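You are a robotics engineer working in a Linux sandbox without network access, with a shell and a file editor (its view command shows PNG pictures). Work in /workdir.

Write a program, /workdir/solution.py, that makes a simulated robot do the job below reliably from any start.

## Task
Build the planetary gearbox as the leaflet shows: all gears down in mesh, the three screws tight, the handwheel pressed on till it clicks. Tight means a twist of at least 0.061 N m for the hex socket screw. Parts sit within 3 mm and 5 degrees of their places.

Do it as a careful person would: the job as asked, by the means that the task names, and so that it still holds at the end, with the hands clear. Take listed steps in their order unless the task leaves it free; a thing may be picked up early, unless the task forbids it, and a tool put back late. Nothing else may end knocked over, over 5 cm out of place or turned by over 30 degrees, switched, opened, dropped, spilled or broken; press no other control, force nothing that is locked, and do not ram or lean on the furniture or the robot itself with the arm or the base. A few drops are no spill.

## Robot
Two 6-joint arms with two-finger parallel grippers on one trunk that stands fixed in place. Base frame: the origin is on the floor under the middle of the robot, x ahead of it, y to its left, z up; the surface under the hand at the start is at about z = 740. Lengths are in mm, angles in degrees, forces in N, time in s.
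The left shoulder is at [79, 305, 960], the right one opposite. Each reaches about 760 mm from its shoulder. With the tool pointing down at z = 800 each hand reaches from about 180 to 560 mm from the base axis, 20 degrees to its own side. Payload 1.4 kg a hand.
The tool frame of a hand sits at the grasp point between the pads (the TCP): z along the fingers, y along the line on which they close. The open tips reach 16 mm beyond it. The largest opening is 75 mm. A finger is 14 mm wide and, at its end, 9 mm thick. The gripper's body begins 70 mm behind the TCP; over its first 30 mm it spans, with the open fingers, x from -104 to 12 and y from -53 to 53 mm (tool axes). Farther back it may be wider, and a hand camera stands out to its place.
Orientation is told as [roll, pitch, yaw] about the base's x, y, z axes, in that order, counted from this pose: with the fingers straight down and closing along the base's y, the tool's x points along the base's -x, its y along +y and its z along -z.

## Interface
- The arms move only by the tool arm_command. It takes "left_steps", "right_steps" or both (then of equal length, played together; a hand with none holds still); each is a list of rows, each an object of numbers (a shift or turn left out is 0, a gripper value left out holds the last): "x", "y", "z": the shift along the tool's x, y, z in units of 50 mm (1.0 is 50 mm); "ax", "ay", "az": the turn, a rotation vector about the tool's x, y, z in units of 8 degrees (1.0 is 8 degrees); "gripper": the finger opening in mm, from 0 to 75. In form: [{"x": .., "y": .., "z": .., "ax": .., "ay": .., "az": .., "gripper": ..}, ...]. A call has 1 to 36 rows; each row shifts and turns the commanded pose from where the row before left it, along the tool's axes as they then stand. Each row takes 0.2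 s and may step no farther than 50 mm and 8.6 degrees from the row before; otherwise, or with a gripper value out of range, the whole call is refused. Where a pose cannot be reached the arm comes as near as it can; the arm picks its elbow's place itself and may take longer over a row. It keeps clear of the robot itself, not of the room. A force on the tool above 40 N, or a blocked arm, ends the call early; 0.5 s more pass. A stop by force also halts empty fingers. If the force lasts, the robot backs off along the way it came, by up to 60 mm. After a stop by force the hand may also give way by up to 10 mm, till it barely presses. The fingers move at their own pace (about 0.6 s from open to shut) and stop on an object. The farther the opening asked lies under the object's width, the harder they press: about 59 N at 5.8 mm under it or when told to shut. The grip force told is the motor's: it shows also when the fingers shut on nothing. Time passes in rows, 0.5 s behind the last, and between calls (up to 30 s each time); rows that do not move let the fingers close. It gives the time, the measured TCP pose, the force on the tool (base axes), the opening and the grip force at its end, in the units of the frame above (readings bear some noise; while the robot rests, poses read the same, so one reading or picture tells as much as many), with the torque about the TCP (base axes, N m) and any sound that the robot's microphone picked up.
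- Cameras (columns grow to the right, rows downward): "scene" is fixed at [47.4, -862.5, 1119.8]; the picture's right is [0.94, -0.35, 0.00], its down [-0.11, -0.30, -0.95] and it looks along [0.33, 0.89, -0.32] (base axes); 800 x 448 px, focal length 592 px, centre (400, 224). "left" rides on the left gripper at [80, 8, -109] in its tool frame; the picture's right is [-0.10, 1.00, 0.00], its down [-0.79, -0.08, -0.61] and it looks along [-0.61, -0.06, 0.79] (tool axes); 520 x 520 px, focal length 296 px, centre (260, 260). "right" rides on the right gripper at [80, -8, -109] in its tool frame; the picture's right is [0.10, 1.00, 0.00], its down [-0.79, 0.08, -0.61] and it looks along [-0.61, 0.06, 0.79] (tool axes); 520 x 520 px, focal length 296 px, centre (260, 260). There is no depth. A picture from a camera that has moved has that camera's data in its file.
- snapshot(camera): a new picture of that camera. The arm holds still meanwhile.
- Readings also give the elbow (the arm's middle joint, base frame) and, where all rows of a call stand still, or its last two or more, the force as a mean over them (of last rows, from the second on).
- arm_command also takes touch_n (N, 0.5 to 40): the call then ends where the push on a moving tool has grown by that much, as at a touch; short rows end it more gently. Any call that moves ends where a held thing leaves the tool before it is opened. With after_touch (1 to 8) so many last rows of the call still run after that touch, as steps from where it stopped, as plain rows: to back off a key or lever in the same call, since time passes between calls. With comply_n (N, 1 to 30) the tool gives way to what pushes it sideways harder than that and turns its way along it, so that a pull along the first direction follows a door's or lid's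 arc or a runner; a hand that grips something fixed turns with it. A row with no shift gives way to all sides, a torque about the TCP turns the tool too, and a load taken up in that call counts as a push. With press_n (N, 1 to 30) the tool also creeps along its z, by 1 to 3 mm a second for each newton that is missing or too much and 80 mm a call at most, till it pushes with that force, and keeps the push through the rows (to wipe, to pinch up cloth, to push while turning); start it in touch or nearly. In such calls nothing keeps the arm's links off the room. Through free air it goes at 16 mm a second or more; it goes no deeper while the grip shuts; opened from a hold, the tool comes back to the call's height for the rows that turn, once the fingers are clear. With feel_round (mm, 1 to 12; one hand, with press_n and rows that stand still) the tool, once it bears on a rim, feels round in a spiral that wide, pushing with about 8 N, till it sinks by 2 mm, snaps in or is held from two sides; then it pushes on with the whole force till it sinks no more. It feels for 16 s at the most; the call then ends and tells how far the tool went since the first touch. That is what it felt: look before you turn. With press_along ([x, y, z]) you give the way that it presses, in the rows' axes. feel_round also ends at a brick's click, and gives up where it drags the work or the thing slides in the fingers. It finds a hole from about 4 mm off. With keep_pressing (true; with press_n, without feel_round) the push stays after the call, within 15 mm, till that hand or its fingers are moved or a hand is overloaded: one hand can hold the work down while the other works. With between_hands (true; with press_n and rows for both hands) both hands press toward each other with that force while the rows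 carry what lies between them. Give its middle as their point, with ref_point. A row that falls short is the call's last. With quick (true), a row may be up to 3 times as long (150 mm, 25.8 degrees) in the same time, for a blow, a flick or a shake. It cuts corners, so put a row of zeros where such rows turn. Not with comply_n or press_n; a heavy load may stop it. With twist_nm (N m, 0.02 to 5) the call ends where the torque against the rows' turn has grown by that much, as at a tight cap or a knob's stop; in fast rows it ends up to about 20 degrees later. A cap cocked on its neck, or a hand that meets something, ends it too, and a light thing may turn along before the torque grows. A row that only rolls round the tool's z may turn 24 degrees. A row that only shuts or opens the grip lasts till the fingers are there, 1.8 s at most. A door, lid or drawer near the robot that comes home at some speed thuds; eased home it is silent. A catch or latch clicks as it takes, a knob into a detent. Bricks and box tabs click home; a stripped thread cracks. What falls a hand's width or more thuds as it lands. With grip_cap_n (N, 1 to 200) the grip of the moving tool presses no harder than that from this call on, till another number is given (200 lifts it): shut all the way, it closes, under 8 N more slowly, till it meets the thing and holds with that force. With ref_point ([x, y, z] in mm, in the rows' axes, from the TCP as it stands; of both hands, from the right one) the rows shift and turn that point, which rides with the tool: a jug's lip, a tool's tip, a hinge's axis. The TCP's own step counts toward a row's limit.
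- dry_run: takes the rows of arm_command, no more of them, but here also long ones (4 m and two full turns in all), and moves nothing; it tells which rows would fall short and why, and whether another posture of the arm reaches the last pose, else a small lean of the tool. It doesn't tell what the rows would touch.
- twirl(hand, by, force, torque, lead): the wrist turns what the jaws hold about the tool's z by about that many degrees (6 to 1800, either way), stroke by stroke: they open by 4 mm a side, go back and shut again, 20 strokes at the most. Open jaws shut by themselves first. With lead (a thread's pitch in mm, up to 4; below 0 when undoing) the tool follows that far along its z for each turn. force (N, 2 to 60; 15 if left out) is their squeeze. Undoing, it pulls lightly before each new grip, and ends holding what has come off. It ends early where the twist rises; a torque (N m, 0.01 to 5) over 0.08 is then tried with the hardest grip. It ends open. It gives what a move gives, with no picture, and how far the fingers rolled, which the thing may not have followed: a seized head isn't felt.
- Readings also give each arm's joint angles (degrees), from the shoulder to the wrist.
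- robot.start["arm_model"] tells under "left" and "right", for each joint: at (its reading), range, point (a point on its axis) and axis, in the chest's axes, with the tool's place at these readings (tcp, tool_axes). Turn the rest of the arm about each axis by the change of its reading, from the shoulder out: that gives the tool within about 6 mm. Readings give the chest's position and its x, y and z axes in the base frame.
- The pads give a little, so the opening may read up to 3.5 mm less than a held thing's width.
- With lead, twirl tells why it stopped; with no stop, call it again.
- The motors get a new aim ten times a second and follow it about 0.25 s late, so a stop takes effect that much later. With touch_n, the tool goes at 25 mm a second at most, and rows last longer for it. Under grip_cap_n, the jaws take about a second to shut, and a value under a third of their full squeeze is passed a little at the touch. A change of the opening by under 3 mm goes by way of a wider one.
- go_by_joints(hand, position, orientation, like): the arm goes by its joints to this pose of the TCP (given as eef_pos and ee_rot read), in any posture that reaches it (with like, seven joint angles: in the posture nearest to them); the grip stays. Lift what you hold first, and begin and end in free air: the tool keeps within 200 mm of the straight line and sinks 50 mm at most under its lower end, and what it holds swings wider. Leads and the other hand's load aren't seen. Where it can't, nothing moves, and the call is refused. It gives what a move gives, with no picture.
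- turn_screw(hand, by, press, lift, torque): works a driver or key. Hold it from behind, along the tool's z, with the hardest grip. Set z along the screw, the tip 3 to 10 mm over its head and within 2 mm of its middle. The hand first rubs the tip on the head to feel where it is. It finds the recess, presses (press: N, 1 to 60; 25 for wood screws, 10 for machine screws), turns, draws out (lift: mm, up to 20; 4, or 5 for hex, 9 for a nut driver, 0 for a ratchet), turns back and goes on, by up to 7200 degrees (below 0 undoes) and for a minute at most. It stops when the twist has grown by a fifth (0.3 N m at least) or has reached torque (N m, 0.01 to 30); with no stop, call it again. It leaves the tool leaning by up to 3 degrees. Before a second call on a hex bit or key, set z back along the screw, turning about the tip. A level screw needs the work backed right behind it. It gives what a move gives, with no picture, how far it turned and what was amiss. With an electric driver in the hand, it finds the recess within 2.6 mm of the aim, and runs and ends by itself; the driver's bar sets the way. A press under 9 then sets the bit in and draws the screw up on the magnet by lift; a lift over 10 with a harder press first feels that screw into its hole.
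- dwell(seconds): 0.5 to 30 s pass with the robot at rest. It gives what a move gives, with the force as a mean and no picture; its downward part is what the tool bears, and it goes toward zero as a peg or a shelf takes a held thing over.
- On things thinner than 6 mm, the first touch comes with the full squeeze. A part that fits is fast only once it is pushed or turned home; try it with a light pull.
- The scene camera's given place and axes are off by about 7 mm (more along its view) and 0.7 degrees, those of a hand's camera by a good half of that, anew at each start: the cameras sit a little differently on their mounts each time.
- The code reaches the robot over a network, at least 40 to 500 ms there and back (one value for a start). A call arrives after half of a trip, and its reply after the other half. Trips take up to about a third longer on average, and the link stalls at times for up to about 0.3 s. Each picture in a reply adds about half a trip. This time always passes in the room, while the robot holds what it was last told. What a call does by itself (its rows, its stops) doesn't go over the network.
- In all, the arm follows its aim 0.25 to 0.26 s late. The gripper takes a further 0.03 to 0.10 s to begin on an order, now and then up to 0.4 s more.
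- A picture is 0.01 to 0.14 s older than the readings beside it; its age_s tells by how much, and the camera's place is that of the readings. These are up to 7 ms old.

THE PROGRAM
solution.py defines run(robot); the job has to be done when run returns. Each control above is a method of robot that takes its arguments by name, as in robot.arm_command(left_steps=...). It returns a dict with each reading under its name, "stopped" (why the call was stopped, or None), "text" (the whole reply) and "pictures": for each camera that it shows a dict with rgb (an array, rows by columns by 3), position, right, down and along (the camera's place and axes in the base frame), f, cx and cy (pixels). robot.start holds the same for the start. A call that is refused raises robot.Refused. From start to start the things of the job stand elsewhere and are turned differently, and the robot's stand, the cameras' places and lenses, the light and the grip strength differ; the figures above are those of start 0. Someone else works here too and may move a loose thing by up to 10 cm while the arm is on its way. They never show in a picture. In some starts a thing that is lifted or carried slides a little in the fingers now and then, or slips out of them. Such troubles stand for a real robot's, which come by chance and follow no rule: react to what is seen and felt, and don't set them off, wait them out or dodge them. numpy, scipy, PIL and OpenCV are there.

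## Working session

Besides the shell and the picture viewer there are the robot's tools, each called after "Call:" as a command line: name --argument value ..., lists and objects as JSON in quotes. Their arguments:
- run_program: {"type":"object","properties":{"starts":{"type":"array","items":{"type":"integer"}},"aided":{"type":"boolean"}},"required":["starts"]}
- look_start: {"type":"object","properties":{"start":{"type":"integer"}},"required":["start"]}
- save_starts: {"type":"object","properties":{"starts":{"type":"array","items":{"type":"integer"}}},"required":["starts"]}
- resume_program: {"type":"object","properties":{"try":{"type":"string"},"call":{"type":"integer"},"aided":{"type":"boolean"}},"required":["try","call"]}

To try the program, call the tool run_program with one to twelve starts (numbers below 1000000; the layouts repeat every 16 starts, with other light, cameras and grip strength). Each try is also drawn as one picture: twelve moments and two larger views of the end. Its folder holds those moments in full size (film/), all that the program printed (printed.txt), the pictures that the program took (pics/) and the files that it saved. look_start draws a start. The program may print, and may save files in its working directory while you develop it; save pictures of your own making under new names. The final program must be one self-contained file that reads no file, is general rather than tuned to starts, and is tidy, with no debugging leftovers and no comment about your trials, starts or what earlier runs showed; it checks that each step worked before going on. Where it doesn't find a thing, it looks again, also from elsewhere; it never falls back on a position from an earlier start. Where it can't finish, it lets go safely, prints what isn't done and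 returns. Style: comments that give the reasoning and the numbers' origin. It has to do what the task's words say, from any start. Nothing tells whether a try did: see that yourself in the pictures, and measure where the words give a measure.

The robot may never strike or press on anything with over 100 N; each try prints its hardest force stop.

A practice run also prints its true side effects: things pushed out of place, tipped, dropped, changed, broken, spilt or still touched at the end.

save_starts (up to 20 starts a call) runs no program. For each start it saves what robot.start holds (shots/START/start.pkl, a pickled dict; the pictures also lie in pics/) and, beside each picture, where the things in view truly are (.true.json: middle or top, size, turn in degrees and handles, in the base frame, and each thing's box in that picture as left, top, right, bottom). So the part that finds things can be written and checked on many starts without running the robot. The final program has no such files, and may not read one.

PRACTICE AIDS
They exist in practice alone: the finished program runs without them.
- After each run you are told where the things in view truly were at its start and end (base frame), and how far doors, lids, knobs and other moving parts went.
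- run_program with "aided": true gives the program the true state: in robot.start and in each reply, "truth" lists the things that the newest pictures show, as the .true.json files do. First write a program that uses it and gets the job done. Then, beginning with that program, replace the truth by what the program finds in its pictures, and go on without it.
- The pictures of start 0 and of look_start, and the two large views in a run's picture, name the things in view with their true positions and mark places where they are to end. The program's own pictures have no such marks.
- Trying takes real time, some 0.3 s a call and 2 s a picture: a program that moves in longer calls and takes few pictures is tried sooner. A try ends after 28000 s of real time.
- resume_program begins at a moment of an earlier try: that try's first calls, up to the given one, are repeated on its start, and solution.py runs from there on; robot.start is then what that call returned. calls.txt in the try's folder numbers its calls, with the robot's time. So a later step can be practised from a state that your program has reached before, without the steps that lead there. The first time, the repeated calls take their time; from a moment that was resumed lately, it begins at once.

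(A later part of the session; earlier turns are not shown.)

View /workdir/view/a.png

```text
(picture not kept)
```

```bash
cd /workdir; cat src/50_room.py
```

```text
# ---------------------------------------------------------------- free room

def along_line(corners, spacing):
    """Points on a chain of straight lines, at most spacing apart."""
    corners = np.array(corners, float)
    return np.vstack([np.linspace(a, b, 2 + int(np.linalg.norm(b - a) / spacing)) for a, b in zip(corners, corners[1:])])


# A finger meets things as a stack of boxes that stand out from its visible slope; they were felt against the
# board's edge. For each box: where its back ends, how thick it is, and its underside (tool x, y and z).
FINGER_BOXES = ((-7, 9, TIP), (-32, 9, 3.7), (-44, 11, -8.6), (-58, 16, -21), (-75, 21, -33), (-94, 26, -45.5), (-104, 26, -58))


@lru_cache(maxsize=64)
def gripper_points(*openings):
    """Points on the gripper's underside in the tool frame (from the description and from pictures)."""
    points = []
    for opening, sign in product(openings, (1, -1)):
        front = 7
        for back, thick, z in FINGER_BOXES:
            edge = [(front, 0, z), (back, 0, z), (back, thick, z), (7, thick, z)]
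            points.append((along_line(edge, 6) + [0, opening / 2, 0]) * [1, sign, 1])
            front = back
    for z in (-68, -100):
        points.append(along_line([(12, -50, z), (12, 50, z), (-104, 50, z), (-104, -50, z), (12, -50, z)], 10))
    points.append(along_line([(-45, -50, -68), (-45, 50, -68)], 10))
    points.append(circle(90, -150, 36) - [TCP_FROM_WRIST[0], 0, 0])                 # the wrist's motor
    for y in (-18, 0, 18):                                                          # the camera on its bar
        points.append(along_line([(10, y / 2, -117), (64, y, -117), (80, y, -106), (96, y, -122)], 8))
    return np.vstack(points)


class Room:
    """What stands on the bench, as upright blocks with rounded corners, and the leaflets behind them."""

    def __init__(self, backdrop, base, board):
        self.backdrop, self.board = backdrop, board
        self.blocks = np.zeros((0, 8))
        self.add_base(base)
        self.add_board(board)

    def add(self, pose, top, radius=0.0, at=(0, 0), half=(0, 0), hollow=-1e3):
        """A block in the frame of a pose: a box of these half sizes, grown by radius, with a round hollow."""
        block = [*pose.at([*at, top]), np.radians(pose.yaw), *half, radius, hollow]
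        self.blocks = np.vstack([self.blocks, block])

    def add_part(self, kind, pose):
        if kind is KEEPER:
            for angle in POST_ANGLES:
                self.add(pose @ Pose([0, 0, 0], rz(angle)), kind.height, 8, (23, 0), (23, 0))
        elif kind is RING:
            self.add(pose, kind.height, kind.radius, hollow=46)
        elif kind is SUN:
            self.add(pose, 14, kind.radius)
            self.add(pose, kind.height, 5)
        else:
            self.add(pose, kind.height, kind.radius)

    def add_base(self, base):
        self.add(base, DISC_TOP, DISC_RADIUS)
        self.add(base, POST_TOP, 3)
        for angle in POST_ANGLES:
            self.add(base, POST_TOP, 4, polar(POST_CIRCLE, angle)[:2])

    def add_board(self, board):
        self.add(board, BOARD_TOP, 0, (-9, 71.5), (48, 104.5))
        self.add(board, HOLDER_TOP, 10.5)
        self.add(board, HANDLE_TOP, 0, half=(36, 10))
        for peg in PEGS:
            self.add(board, PEG_SHOULDER, 6, peg)
            self.add(board, PEG_TOP, 3.5, peg)

    def gaps(self, points, floor=0.0, filled=False):
        """Distance from each point to the nearest thing that is higher than its floor; below 0 inside it."""
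        x, y, top, yaw, half_x, half_y, radius, hollow = self.blocks.T
        hollow = hollow - 1e3 * filled
        dx, dy = points[:, :1] - x, points[:, 1:2] - y
        u = np.abs(dx * np.cos(yaw) + dy * np.sin(yaw)) - half_x
        v = np.abs(dy * np.cos(yaw) - dx * np.sin(yaw)) - half_y
        beside = np.hypot(np.maximum(u, 0), np.maximum(v, 0)) + np.minimum(np.maximum(u, v), 0) - radius
        beside, above = np.maximum(beside, hollow - np.hypot(dx, dy)), points[:, 2:] - top
        gaps = np.hypot(np.maximum(beside, 0), np.maximum(above, 0)) + np.minimum(np.maximum(beside, above), 0)
        gaps = np.where(top > np.reshape(floor, (-1, 1)) + 0.5, gaps, np.inf)
        # The leaflets lean back by about 32 degrees from the upright.
        before = np.interp(points[:, 1], *self.backdrop) - points[:, 0]
        return np.minimum(gaps.min(1), 0.85 * before + 0.53 * (points[:, 2] - TABLE))

    def on_board(self, place, margin=0.0):
        x, y, _ = self.board.inverse().at(place)
        return BOARD_SIDES[0] + margin < x < BOARD_SIDES[1] - margin and BOARD_SIDES[2] + margin < y < BOARD_SIDES[3] - margin

    def footing(self, tool, opening):
        """The height over the bench at which open fingertips meet the ground: one may come down on the board."""
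        return BOARD_TOP * any(self.on_board(tool.at([0, side * (opening / 2 + 4.5), TIP]), 2) for side in (1, -1))

    def hides(self, eye, thing):
        """Whether the key or its holder stands between a camera and a thing."""
        x, y, z = self.board.inverse().at(np.linspace(thing.at([0, 0, 7]), eye, 60)).T
        handle = (np.abs(x) < 42) & (np.abs(y) < 16) & (z > HANDLE_BOTTOM - 6) & (z < HANDLE_TOP + 6)
        return bool(np.any(handle | (np.hypot(x, y) < 14) & (z < HOLDER_TOP + 3)))

    def clearance(self, tool, openings, floor=0.0):
        """How free a gripper is at this pose, with its tips at work just above floor.

        Its upper parts are less well known and must keep farther off.
        """
        points = gripper_points(*openings)
        gaps = self.gaps(tool.at(points), floor * (points[:, 2] == TIP))
        return float(np.min(gaps - 5 * ramp(points[:, 2], -20, -60)))


class Bench:
    """A map of where the views show bare wood, and where the white leaflets begin behind the parts."""
    STEP, MIDDLE, HALF = 5.0, Pose([600, 0, TABLE]), 700

    def __init__(self, views):
        def laid_flat(view, mask):
            return view.from_above(mask.astype(np.float32) * view.free, self.MIDDLE, self.HALF, self.STEP)
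        seen = sum(laid_flat(view, view.free) for view in views)
        self.wood = sum(laid_flat(view, view.tinted(wood)) for view in views) / np.maximum(seen, 1)
        paper = sum(laid_flat(view, view.tinted(white) > 0.9 * wood_level(view)) for view in views)
        ticks = np.arange(len(seen)) * self.STEP - self.HALF
        sheets = (paper > np.maximum(self.wood, 0.2) * seen) & (ticks + self.MIDDLE.p[0] > 400)      # steel only glints
        sheets = cv2.morphologyEx(sheets.astype(np.uint8), cv2.MORPH_CLOSE, np.ones((7, 7)))
        sheets = cv2.morphologyEx(sheets, cv2.MORPH_OPEN, np.ones((15, 7)))         # wider than any part
        front = np.argmax(sheets, 1)
        # A leaflet stands on the bench; pale floor beyond the bench's end has no wood before it.
        standing = sheets.any(1) & (self.wood[np.arange(len(front)), front - 8] > 0.5)
        standing = cv2.blur(standing[:, None].astype(np.float32), (1, 21))[:, 0] > 0.45
        front = np.where(standing & sheets.any(1), ticks[front] + self.MIDDLE.p[0], 1200.0)
        self.backdrop = ticks, cv2.erode(front[:, None], np.ones((5, 1)))[:, 0] - self.STEP

    def bare(self, points):
        return np.nan_to_num(sample(self.wood, (points[..., :2] - self.MIDDLE.p[:2] + self.HALF) / self.STEP))
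```

```bash
cd /workdir; ls; wc -l src/*.py; cat dev/build.sh; cat dev/strip.py
```

```text
dev
mem.log
pics
runs
shots
solution.py
src
src_023
src_027
src_029
src_030
src_031
src_035
src_036
start0
view
   161 src/10_head.py
   360 src/20_view.py
   370 src/30_parts.py
   253 src/40_hand.py
   135 src/50_room.py
   165 src/55_grasp.py
   274 src/60_job.py
   689 src/65_work.py
  2407 total
#!/bin/bash
# build.sh [extra files...]  -> solution.py ; dev/sol.py is the importable library
cd /workdir; cat src/*.py > dev/sol.py; cat src/*.py "$@" > solution.py; python3 -m pyflakes solution.py 2>/dev/null; python3 -c "import ast;ast.parse(open('solution.py').read())"
cat dev/dbg.py | sed 's/open("log.txt", "a")/__import__("sys").stdout/' >> dev/sol.py
"""src/*.py without the development calls -> argv[1]; reports unused names and long lines."""
import ast,glob,sys,re
text=''.join(open(f).read() for f in sorted(glob.glob('/workdir/src/*.py')))
def dev(v):
    if isinstance(v,ast.IfExp): return dev(v.body)
    if isinstance(v,ast.ListComp): return dev(v.elt)
    return isinstance(v,ast.Call) and isinstance(v.func,ast.Name) and v.func.id in('note','snap','keep')
drop={l for n in ast.walk(ast.parse(text)) if isinstance(n,ast.Expr) and dev(n.value) for l in range(n.lineno,n.end_lineno+1)}
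out=''.join(l for i,l in enumerate(text.splitlines(True),1) if i not in drop)
tree=ast.parse(out);open(sys.argv[1],'w').write(out)
used={n.id for n in ast.walk(tree) if isinstance(n,ast.Name) and isinstance(n.ctx,ast.Load)}|{n.attr for n in ast.walk(tree) if isinstance(n,ast.Attribute) and isinstance(n.ctx,ast.Load)}
defined=set(dir(__builtins__))
for n in ast.walk(tree):
    if isinstance(n,(ast.FunctionDef,ast.ClassDef)):
        defined.add(n.name)
        if n.name not in used and not n.name.startswith('__') and n.name!='run': print('unused def',n.name)
    if isinstance(n,ast.alias):
        defined.add(n.asname or n.name)
        if (n.asname or n.name) not in used: print('unused import',n.name)
    if isinstance(n,ast.arg): defined.add(n.arg)
    if isinstance(n,ast.ExceptHandler): defined.add(n.name)
    if isinstance(n,ast.Name) and isinstance(n.ctx,ast.Store):
        defined.add(n.id)
        if n.id not in used and n.id!='_': print('unused name',n.id,n.lineno)
    if isinstance(n,ast.Attribute) and isinstance(n.ctx,ast.Store) and n.attr not in used: print('unused attr',n.attr,n.lineno)
    if isinstance(n,ast.FunctionDef):
        L={m.id for m in ast.walk(n) if isinstance(m,ast.Name) and isinstance(m.ctx,ast.Load)}
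        S={m.id for m in ast.walk(n) if isinstance(m,ast.Name) and isinstance(m.ctx,ast.Store)}|{a.arg for a in n.args.args}
        if S-L-{'_','self'}: print('unused in',n.name,S-L-{'_','self'})
print('undefined',{n.id for n in ast.walk(tree) if isinstance(n,ast.Name)}-defined)
L=out.splitlines();print(len(L),'lines; over 120:',sum(len(l)>120 for l in L),'over 130:',sum(len(l)>130 for l in L))
```

```bash
cd /workdir; cat src/65_work.py | head -360
```

```text
# ---------------------------------------------------------------- the job
# Heights of a part's underside in the base's frame: at rest, where it has to find its seat's mouth,
# and where it first meets anything. They were read from the arm when parts touched there.
HEIGHTS = {
    BEARING: (10.7, 28.0, 28.0),        # on a collar; the post
    SUN: (10.7, 21.0, 21.0),            # on a collar; the pin
    PLANET: (10.9, 17.7, 28.0),         # on its bearing; that bearing's rim; the post
    RING: (10.0, 22.0, 25.0),           # on the disc; the planets' teeth
    KEEPER: (26.5, 28.0, 48.7),         # the posts sink 1.5 mm into it; the sun's shaft
    SCREW: (28.5, 34.5, 34.5),          # on the mouth of a post's thread; the keeper
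    HANDWHEEL: (39.0, 48.7, 48.7),      # clicked home; the sun's shaft
}
KEEPER_TOP = HEIGHTS[KEEPER][0] + KEEPER.height
# Where a part is aimed from try to try (mm along the camera's view and across it).
SEARCH = [(0, 0), (-0.4, 0), (0, -0.6), (-0.8, 0), (0.7, 0), (0, 0.7), (0, -1.4), (-1.4, 0), (0, 1.4), (1.4, 0), (-2.1, 0), (0, 0)]
# A screw's bevelled tip finds its hole from 1.2 mm off, so these places cover all within 3.5 mm.
SCREW_SEARCH = np.vstack([np.zeros((2, 3)), polar(-1.5, np.arange(6) * 60.0), polar(-2.7, np.arange(6) * 60.0 + 30)])
HOLE_PATTERN = ring_pattern([(1.6, 0.4), (2.8, 0), (3.9, 1), (99, 0.5)], 4.05, 0.15)     # a hole in the keeper
TOOTH_SEARCH = (0, 0, 0, 0.25, 0, -0.25, 0.5, 0, 0.25, -0.25, 0.5, 0)       # shares of a pitch, after teeth met teeth
# An M5 screw goes 0.8 mm a turn, and its head of 5 mm starts 4 mm above the keeper: five turns.
PITCH, HEAD_HEIGHT, HEAD_GAP = 0.8, 5.0, 4.0
HEAD_GRIP = 2.0                 # the tips end this far under the felt top, which lies 0.6 mm too low
SCREW_OPENING, SCREW_SQUEEZE = 20.0, 3.0        # openings round the head; the second gives 30 to 50 N
TIGHT = 0.09                    # N m beyond the wrist's friction: the task's 0.061 with room for the reading's noise


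def made_up(aside, miss):
    """How far aside to aim next, after a part has landed this far from where it should; half of a miss is chance."""
    return shortened(aside - shortened(miss * [1, 1, 0], 2.0) / 2, 2.5)


class Job(Survey):
    mesh = 0.0                  # the turn, in the base's frame, at which a planet meshes
    posts = POST_ANGLES         # in the order in which they get their planets

    # ------------------------------------------------------------ moving parts

    def travel(self, hand, goal, opening=None):
        """Bring a hand to a pose over the bench, with the other one out of its way."""
        for other in self.hands:
            if other is not hand and flat(other.pose.p - self.parking(other).p) > 40:
                self.park(other)
        hand.trail = TRAIL_DOWN
        load = None if hand.thing is None else hand.thing.kind.hull(hand.hold.inverse())
        way = clear_way(hand, self.room(hand.thing), goal, round(max(hand.opening, opening or 0)), load)
        hand.go(way[0], step=20)
        hand.go(way[1], step=35, grip=opening)
        hand.go(goal, step=20)

    def refind(self, hand, thing, reach, any_yaw=False):
        """Take a picture and correct a loose thing's pose, unless the key is in the way."""
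        if self.room().hides((hand.pose @ hand.mount).p, thing.pose):
            return
        view = hand.look()
        hidden = self.dark_solids(thing) if thing.kind.tint is dark else [self.handle()]
        pose = thing.kind.fit(view, thing.pose, reach, hidden, any_yaw)
        if any_yaw and thing.kind.tint is dark:         # a screw may have fallen over
            kind, judged = judge_screw([view], pose, hidden, thing.kind)
            if kind is not thing.kind:
                thing.kind, pose = kind, kind.fit(view, judged, 2, hidden, any_yaw=False)
        if thing.kind is BEARING and self.room().on_board(pose.p) and not view.grazes(pose.p):
            pose = self.among_pegs(view, thing, pose, hidden)
        note(" refind", thing.kind.name, pose.p - thing.pose.p, wrap(pose.yaw - thing.pose.yaw), pose.score, pose.share, view.grazes(thing.pose.p))
        snap(view, "find", thing.kind, pose)
        found = pose.score > (0.45 if thing.kind is BEARING else 0.55) and pose.share > 0.3     # steel may glare
        if view.grazes(thing.pose.p):           # it only tells how far aside the thing lies
            aside = polar(1, heading(thing.pose.p - view.camera.p) + 90)
            thing.pose = thing.pose.moved(found * aside * (aside @ (pose.p - thing.pose.p)))
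        elif found:
            thing.pose = nearest_alike(thing.kind, pose, thing.pose.yaw)
        else:
            raise Trouble(f"the {thing.kind.name} is not where it was")

    def among_pegs(self, view, thing, pose, hidden):
        """A bearing on the board lies flat, sits on a peg or leans on one. Notes which it does, and tells its pose."""
        mask = view.free_of(hidden + [BEARING.hull(pose, 1)]).astype(np.float32)
        board = BOARD.match(view, view.tinted(dark), mask, self.board, 5, 1.0, [-1, 0, 1])
        if board.score > 0.45:
            self.board = board
        peg, step = self.peg_near(pose.p), PEG_SHOULDER - BOARD_TOP
        sight = pose.at([0, 0, BEARING.height]) - view.camera.p
        low, high = (pose.p + sight / sight[2] * step * (level - thing.pegged) for level in (0, 1))
        note(" pegs", flat(low - peg), flat(high - peg), board.score, thing.pegged)
        thing.pegged, thing.askew = flat(high - peg) < 6, False
        pose.p = high if thing.pegged else low
        if not thing.pegged and flat(low - peg) < 20:
            leaning = BEARING.fit(view, pose.moved(UP * 3.5, polar(PEG_LEAN, heading(peg - low) - 90)), 5, hidden)
            note(" leaning", leaning.score, pose.score)
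            if leaning.score > pose.score:
                leaning.p, leaning.R = np.append(leaning.at([0, 0, BEARING.middle])[:2], low[2]), pose.R
                thing.askew, pose = True, leaning
        return pose

    def pick(self, hand, thing, lean, way):
        """Take a loose part; False if it turns out to lie otherwise than the grasp needs."""
        kind, grip, hold = thing.kind, GRIPS[thing.kind], holding(thing.kind, way, lean)
        over, tips = (thing.pose @ hold).moved(UP * HOVER), tips_height(kind, lean)
        footing, steep = self.room().footing(over, grip.opening), lean > BUILDING_LEAN
        lookout = viewpoint(hand, self.room(), thing.pose, over, grip.opening, 40 * steep)
        self.travel(hand, lookout, grip.opening)
        # From low down, a screw does not show how it lies.
        self.refind(hand, thing, 15, any_yaw=not steep or kind.tint is not dark)
        if thing.kind is not kind:
            return False
        eye = (hand.pose @ hand.mount).p
        if np.linalg.norm(lookout.p - over.p) + abs(wrap(lookout.yaw - over.yaw)) > 1:
            self.travel(hand, (thing.pose @ hold).moved(UP * HOVER))
        above = thing.pose.p[2] - TABLE - footing
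        # An arm sags as it reaches across, and it is stiffer the nearer it works to its shoulder.
        sag = max(0.02 * hand.side * (over.p[1] - self.base.p[1]), 0)
        beyond = 5 + flat(over.p - shoulder(hand.side)) / 80
        for doubt in (6, 9, 12):
            # The open tips touch the ground beside the part: that tells its height better than any picture.
            touch = (thing.pose @ hold).moved(-UP * (above + tips))
            hand.descend(touch, beyond, height=HOVER - 5)
            error = hand.pose.p[2] - touch.p[2]
            note(" touch", hand.pose.p - touch.p, turn_vector(hand.pose.R @ touch.R.T), hand.force, beyond, sag)
            if error < sag + doubt:             # higher up, they have met something else
                sight = thing.pose.p - eye
                thing.pose = thing.pose.moved(sight * error / sight[2])
            self.refind(hand, thing, 6 + lean / 7)
            if 4.5 - beyond < error < sag + doubt:      # lower down, they may have met nothing
                break
        else:
            raise Trouble("the fingers do not reach the ground beside the " + kind.name)
        for _ in range(3):
            off = rz(-hand.pose.yaw) @ (hand.pose.p - (thing.pose @ hold).p)
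            note(" at grasp", off)
            if abs(off[0]) < 2 and abs(off[1]) < min(grip.width / 6, 2.5) and abs(off[2]) < 2.2 + tips * (tips < 2):
                break
            hand.descend(thing.pose @ hold, height=30)
        if hand.touching:
            hand.ease()
        hand.set_grip(0)
        note(" shut", hand.opening, hand.reply[hand.name + "_finger_force"], ((thing.pose @ hold).inverse() @ hand.pose).p)
        hand.thing, hand.hold, hand.first_hold = thing, thing.pose.inverse() @ hand.pose, None
        self.see_held(hand.look(), 8)
        self.draw_clear(hand)
        hand.rise(35)
        return True

    def draw_clear(self, hand):
        """A standing screw topples at a touch, so a part beside one is drawn away before it is lifted."""
        thing = hand.thing
        rim = thing.pose.at([[*point, 1.0] for layer in thing.kind.layers for point in along_line(layer[2][0], 4)])
        if all(min(map(flat, rim - other.pose.p)) > 10 for other in self.loose if other.kind is SCREW and other is not thing):
            return
        room = self.room(thing)
        shift = max(circle(8, 0, 16), key=lambda shift: room.gaps(rim + shift).min())
        note(" draw clear", shift, room.gaps(rim).min(), room.gaps(rim + shift).min())
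        hand.follow([hand.pose.moved(shift * share) for share in np.linspace(0.2, 1, 5)], 0)

    def see_held(self, view, reach=6):
        """Correct the held part's place in the fingers; tells how well the picture bears it out."""
        hand = view.hand
        kind, before = hand.thing.kind, view.tool @ hand.hold.inverse()
        if not hand.holds():
            raise Trouble(f"the {kind.name} is not in the fingers")
        large = kind in (RING, KEEPER)
        pose = (kind.fit_by_size if large else kind.fit)(view, before, reach, [self.handle()], any_yaw=kind is RING)
        score = pose.score
        snap(view, "held", kind, pose)
        note(" held", (view.tool.inverse() @ pose).p, rz(-view.tool.yaw - 180) @ (pose.p - before.p), wrap(pose.yaw - before.yaw), pose.score, pose.share, hand.opening)
        # Over the dark base, a gap between the fingers can pass for a screw: it takes a clear picture to move one far.
        leap = (kind.tint is dark and hand.first_hold is not None) * ramp(flat(pose.p - before.p), 1, 2.5)
        if score < 0.55 + 0.25 * leap or pose.share < 0.3 or view.grazes(before.p):
            return score
        if hand.first_hold is not None and not large and kind is not SCREW:     # a screw's height is felt
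            # A part that seems to have come toward the camera has slid down: it lies farther along the line of sight.
            first = view.tool @ hand.first_hold.inverse()
            sight = pose.at([0, 0, kind.middle]) - view.camera.p
            sight /= -sight[2]
            pose = pose.moved(sight * (pose.p[2] - first.p[2]))
            slid = (first.p - pose.p)[:2] @ sight[:2] / (flat(sight) ** 2 + 0.03)
            note("  SLID", slid) if slid > 1.8 else 0
            pose = pose.moved(sight * slid * (slid > 1.8))
        hand.hold = (nearest_alike(kind, pose, before.yaw) if large else pose).inverse() @ view.tool
        hand.first_hold = hand.first_hold or hand.hold
        return score

    def let_go(self, hand):
        hand.ease()
        hand.set_grip(max(GRIPS[hand.thing.kind].width, hand.opening) + 7)
        hand.thing = hand.hold = None
        hand.rise(50)

    def put_down(self, hand, taker=None):
        """Set the held part on a free place of the bench; taker is the grasp that is to take it from there."""
        thing = hand.thing
        spot = self.free_spot(thing, hand, taker)
        self.travel(hand, (spot @ hand.hold).moved(UP * 35))
        self.see_held(hand.look())
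        hand.descend(spot @ hand.hold, beyond=7)
        note(" put down", spot.p, hand.part.p - spot.p, hand.force)
        thing.pose = Pose([*hand.part.p[:2], TABLE], rz(hand.part.yaw))
        thing.askew = thing.pegged = False
        self.let_go(hand)
        if thing.kind is LYING:         # it may have rolled
            self.refind(hand, thing, 15, any_yaw=True)

    # ------------------------------------------------------------ planning

    def seats(self, kind):
        """Where a part of this kind may go next, in the base's frame; gears are turned so that they mesh."""
        # The ring turns 18/48 as far as a planet; a planet's tooth on its post's line meets a gap of the ring.
        axes = rz({PLANET: self.mesh, RING: self.mesh * 18 / 48}.get(kind, 0))
        rest = HEIGHTS[kind][0]
        places = [UP * rest] if kind.count == 1 else [polar(POST_CIRCLE, angle, rest) for angle in self.posts]
        free = [Pose(place, axes) for place in places if all(flat(thing.pose.p - place) > 10 for thing in self.placed(kind))]
        return free[:1] if kind is PLANET else free

    def order_posts(self):
        """Neighbouring planets leave the fingers little room, so the post where that matters most is served first."""
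        def as_last(angle):
            room, rest = self.room(), HEIGHTS[PLANET][0]
            for other in (angle - 120, angle + 120):
                room.add_part(PLANET, self.base @ Pose(polar(POST_CIRCLE, other, rest)))
            seat = self.base @ Pose(polar(POST_CIRCLE, angle, rest), rz(self.mesh))
            grasps = [((lean / 10) ** 2, (hand, holding(PLANET, 0, lean))) for hand, lean in product(self.hands, LEANS[:5])]
            return cheapest(grasps, lambda grasp: best_place(grasp[0], room, PLANET, [seat], grasp[1], seat.p[2])[0])[0]
        self.posts = sorted(POST_ANGLES, key=as_last, reverse=True)
        note("posts", self.posts, [as_last(angle) for angle in self.posts])

    def best_seat(self, hand, room, kind, hold):
        if kind is LYING:
            kind, hold = SCREW, STOOD_UP.inverse() @ hold
        seats = [self.base @ seat for seat in self.seats(kind)]
        floor = KEEPER_TOP + 1 if kind is SCREW else HEIGHTS[kind][0]       # what is lower cannot be in the way
        return best_place(hand, room, kind, seats, hold, self.base.p[2] + floor)

    def free_spot(self, thing, giver, taker):
        """A bare place among the parts where one hand can set a thing down and a given grasp take it again."""
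        kind, room = thing.kind, self.room(thing)
        hand, lean, way = taker or (giver, 0, GRIPS[kind].ways[0])
        grid = np.array([[x, y, TABLE] for x in range(220, 560, 15) for y in range(-450, 450, 15)])
        gaps = room.gaps(grid + UP, filled=True) - kind.radius
        bare = self.bench.bare(grid[:, None] + np.vstack([circle(kind.radius + 8, 0, 12), [[0, 0, 0]]])).mean(1)
        inside = np.array([self.inside(place) for place in grid])
        reaches = [np.linalg.norm((grid - shoulder(arm.side))[:, :2], axis=1) for arm in (giver, hand)]
        rough = (4 * ramp(gaps, 45, 5) ** 2 + 3 * (1 - bare) + 3 * ramp(inside, 0, -40) + ramp(grid[:, 0], 280, 220)
                 + 2 * ramp(reaches[0], 380, 520) + 3 * ramp(reaches[1], 380, 500)
                 + np.linalg.norm(grid - self.base.p, axis=1) / 400)
        rough[(gaps < 5) | (inside < -40) | (bare < 0.4)] = np.inf
        options = []
        while rough.min() < np.inf and len(options) < 150:
            best = int(np.argmin(rough))
            options += [(rough[best], Pose(grid[best], rz(yaw))) for yaw in np.arange(0, kind.period or 1, 30)]
            rough[np.linalg.norm(grid - grid[best], axis=1) < 40] = np.inf

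        def cost_of(spot):
            cost = best_place(giver, room, kind, [spot], giver.hold)[0]
            return cost if cost == np.inf else cost + best_pick(hand, room, Thing(kind, spot), lean, way)[0]
        spot = cheapest(options, cost_of)[1]
        if spot is None:
            raise Trouble(f"there is no room to set the {kind.name} down")
        return best_place(giver, room, kind, [spot], giver.hold)[1]

    def plan(self, thing, relays):
        """The grasp (hand, lean, way) to take a part with, and the one that takes it over, if any.

        Where no grasp suits both its place and its seat, it is first set down where one does.
        """
        kind, room = thing.kind, self.room(thing)
        grasps = list(product(self.hands, LEANS, GRIPS[kind].ways))
        if kind is LYING:
            fitting = [(((lean - 45) / 4) ** 2, (hand, lean, way)) for hand, lean, way in grasps if lean >= LYING_LEAN and not way]
        else:
            fitting = [((lean / 10) ** 2, (hand, lean, way)) for hand, lean, way in grasps if abs(lean) <= BUILDING_LEAN]

        @lru_cache(maxsize=None)
        def placing(hand, lean, way):
            return self.best_seat(hand, room, kind, holding(kind, way, lean))[0]

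        @lru_cache(maxsize=None)
        def picking(hand, lean, way):
            return best_pick(hand, room, thing, lean, way)
        onto, taker = cheapest(fitting, lambda grasp: placing(*grasp))
        if taker is None:
            raise Trouble(f"no hand reaches the seat of the {kind.name}")
        direct, grasp = cheapest(fitting, lambda grasp: picking(*grasp)[0] + placing(*grasp))
        lift, giver = cheapest([((grasp[1] / 25) ** 2, grasp) for grasp in grasps], lambda grasp: picking(*grasp)[0])
        if giver is None:
            raise Trouble(f"no hand can take the {kind.name}")
        relay = direct > lift + onto + 3 * (1 + relays)
        grasp = giver if relay else grasp
        note("==", kind.name, thing.pose.p, "relay" if relay else "direct", grasp[0].name, grasp[1], picking(*grasp)[0], onto, direct, lift, "t", max(hand.reply["time_s"] for hand in self.hands))
        thing.pose = picking(*grasp)[1]
        return grasp, taker if relay else None

    def fetch(self, thing):
        """Take a loose part so that it can be built in; tells the hand."""
        for relays in range(5):
            self.failed_picks.append(thing.pose.p)
            (hand, lean, way), taker = self.plan(thing, relays)
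            picked = self.pick(hand, thing, lean, way)
            self.failed_picks.pop()
            if picked and taker is None and not thing.askew:
                return hand
            if picked:
                self.put_down(hand, taker)
        raise Trouble(f"the {thing.kind.name} could not be brought to its seat")

    # ------------------------------------------------------------ building

    def sighted(self, view, thing, reach):
        """A built part's pose as this view shows it, in the base's frame."""
        pose = self.base @ thing.pose
        hidden = view.hand.load(view.tool)
        for other in self.built:
            place = self.base @ other.pose
            if other is not thing and other.kind is not BEARING and thing.kind in (SUN, PLANET) and (
                    other.kind is RING or flat(place.p - view.camera.p) < flat(pose.p - view.camera.p)):
                hidden = hidden + other.kind.solids(place)
        seen = thing.kind.fit(view, pose, reach, hidden)
        local = self.base.inverse() @ seen
        local.score, local.share = seen.score, seen.share
        snap(view, "after", thing.kind, seen) if reach > 3 else 0
        note(" built" if reach > 3 else "   gear", thing.kind.name, rz(self.base.yaw - view.tool.yaw - 180) @ (local.p - thing.pose.p), wrap(local.yaw - thing.pose.yaw, thing.kind.period or 1), seen.score, seen.share)
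        return local

    def see_gears(self, view):
        """Note how the teeth stand. The gears turn together, so each one that shows tells it for all."""
        total = 0.02 * polar(1, self.mesh * 18)         # a tooth's pitch counts as a full turn here
        for gear in [] if self.placed(RING) else self.placed(SUN) + self.placed(PLANET):
            seen = self.sighted(view, gear, 1.5)
            # A planet turns 12/18 as far as the sun, the other way; a tooth of the sun meets its gap.
            mesh = seen.yaw if gear.kind is PLANET else 10 - seen.yaw * 12 / 18
            total = total + polar(seen.share ** 3 * (seen.score > 0.75), mesh * 18)
            note("     mesh", wrap(mesh, 20))
        self.mesh = heading(total) / 18

    def approach(self, hand):
        """Carry the held part over its seat, which is told in the base's frame."""
        kind = hand.thing.kind
        for _ in range(3):
            seat = self.best_seat(hand, self.room(hand.thing), kind, hand.hold)[1]
            if seat is None:
                raise Trouble(f"the hand does not reach the seat of the {kind.name}")
            seat, before = self.base.inverse() @ seat, self.base
            self.travel(hand, (self.base @ Pose([*seat.p[:2], HEIGHTS[kind][2] + 36], seat.R)) @ hand.hold)
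            view = hand.look()
            self.see_held(view)
            if not self.see_base(view, 6):
                hand.go(within_reach(hand, hand.pose.moved(UP * 70)), rest=2)
                if not self.find_base([view, hand.look()]):
                    raise Trouble("the base is not where it was")
            elif flat(self.base.p - before.p) < 12:
                self.see_gears(view)
                return seat
        raise Trouble("the base does not stay in its place")

    def insert(self, hand):
        """Lower the held part onto a seat, and tell that seat."""
        kind, seat, aside = hand.thing.kind, self.approach(hand), np.zeros(3)
        rest, entry, first = HEIGHTS[kind]
        down, clashes, entered = rest + np.clip((entry - rest) / 2, 2.5, 4), 0, 0
        push = PUSH / 2 if kind is RING else PUSH       # held by its wall, the ring tilts under more
        # A planet that comes down too near the sun lands on it, so it is better off a little too far out.
```

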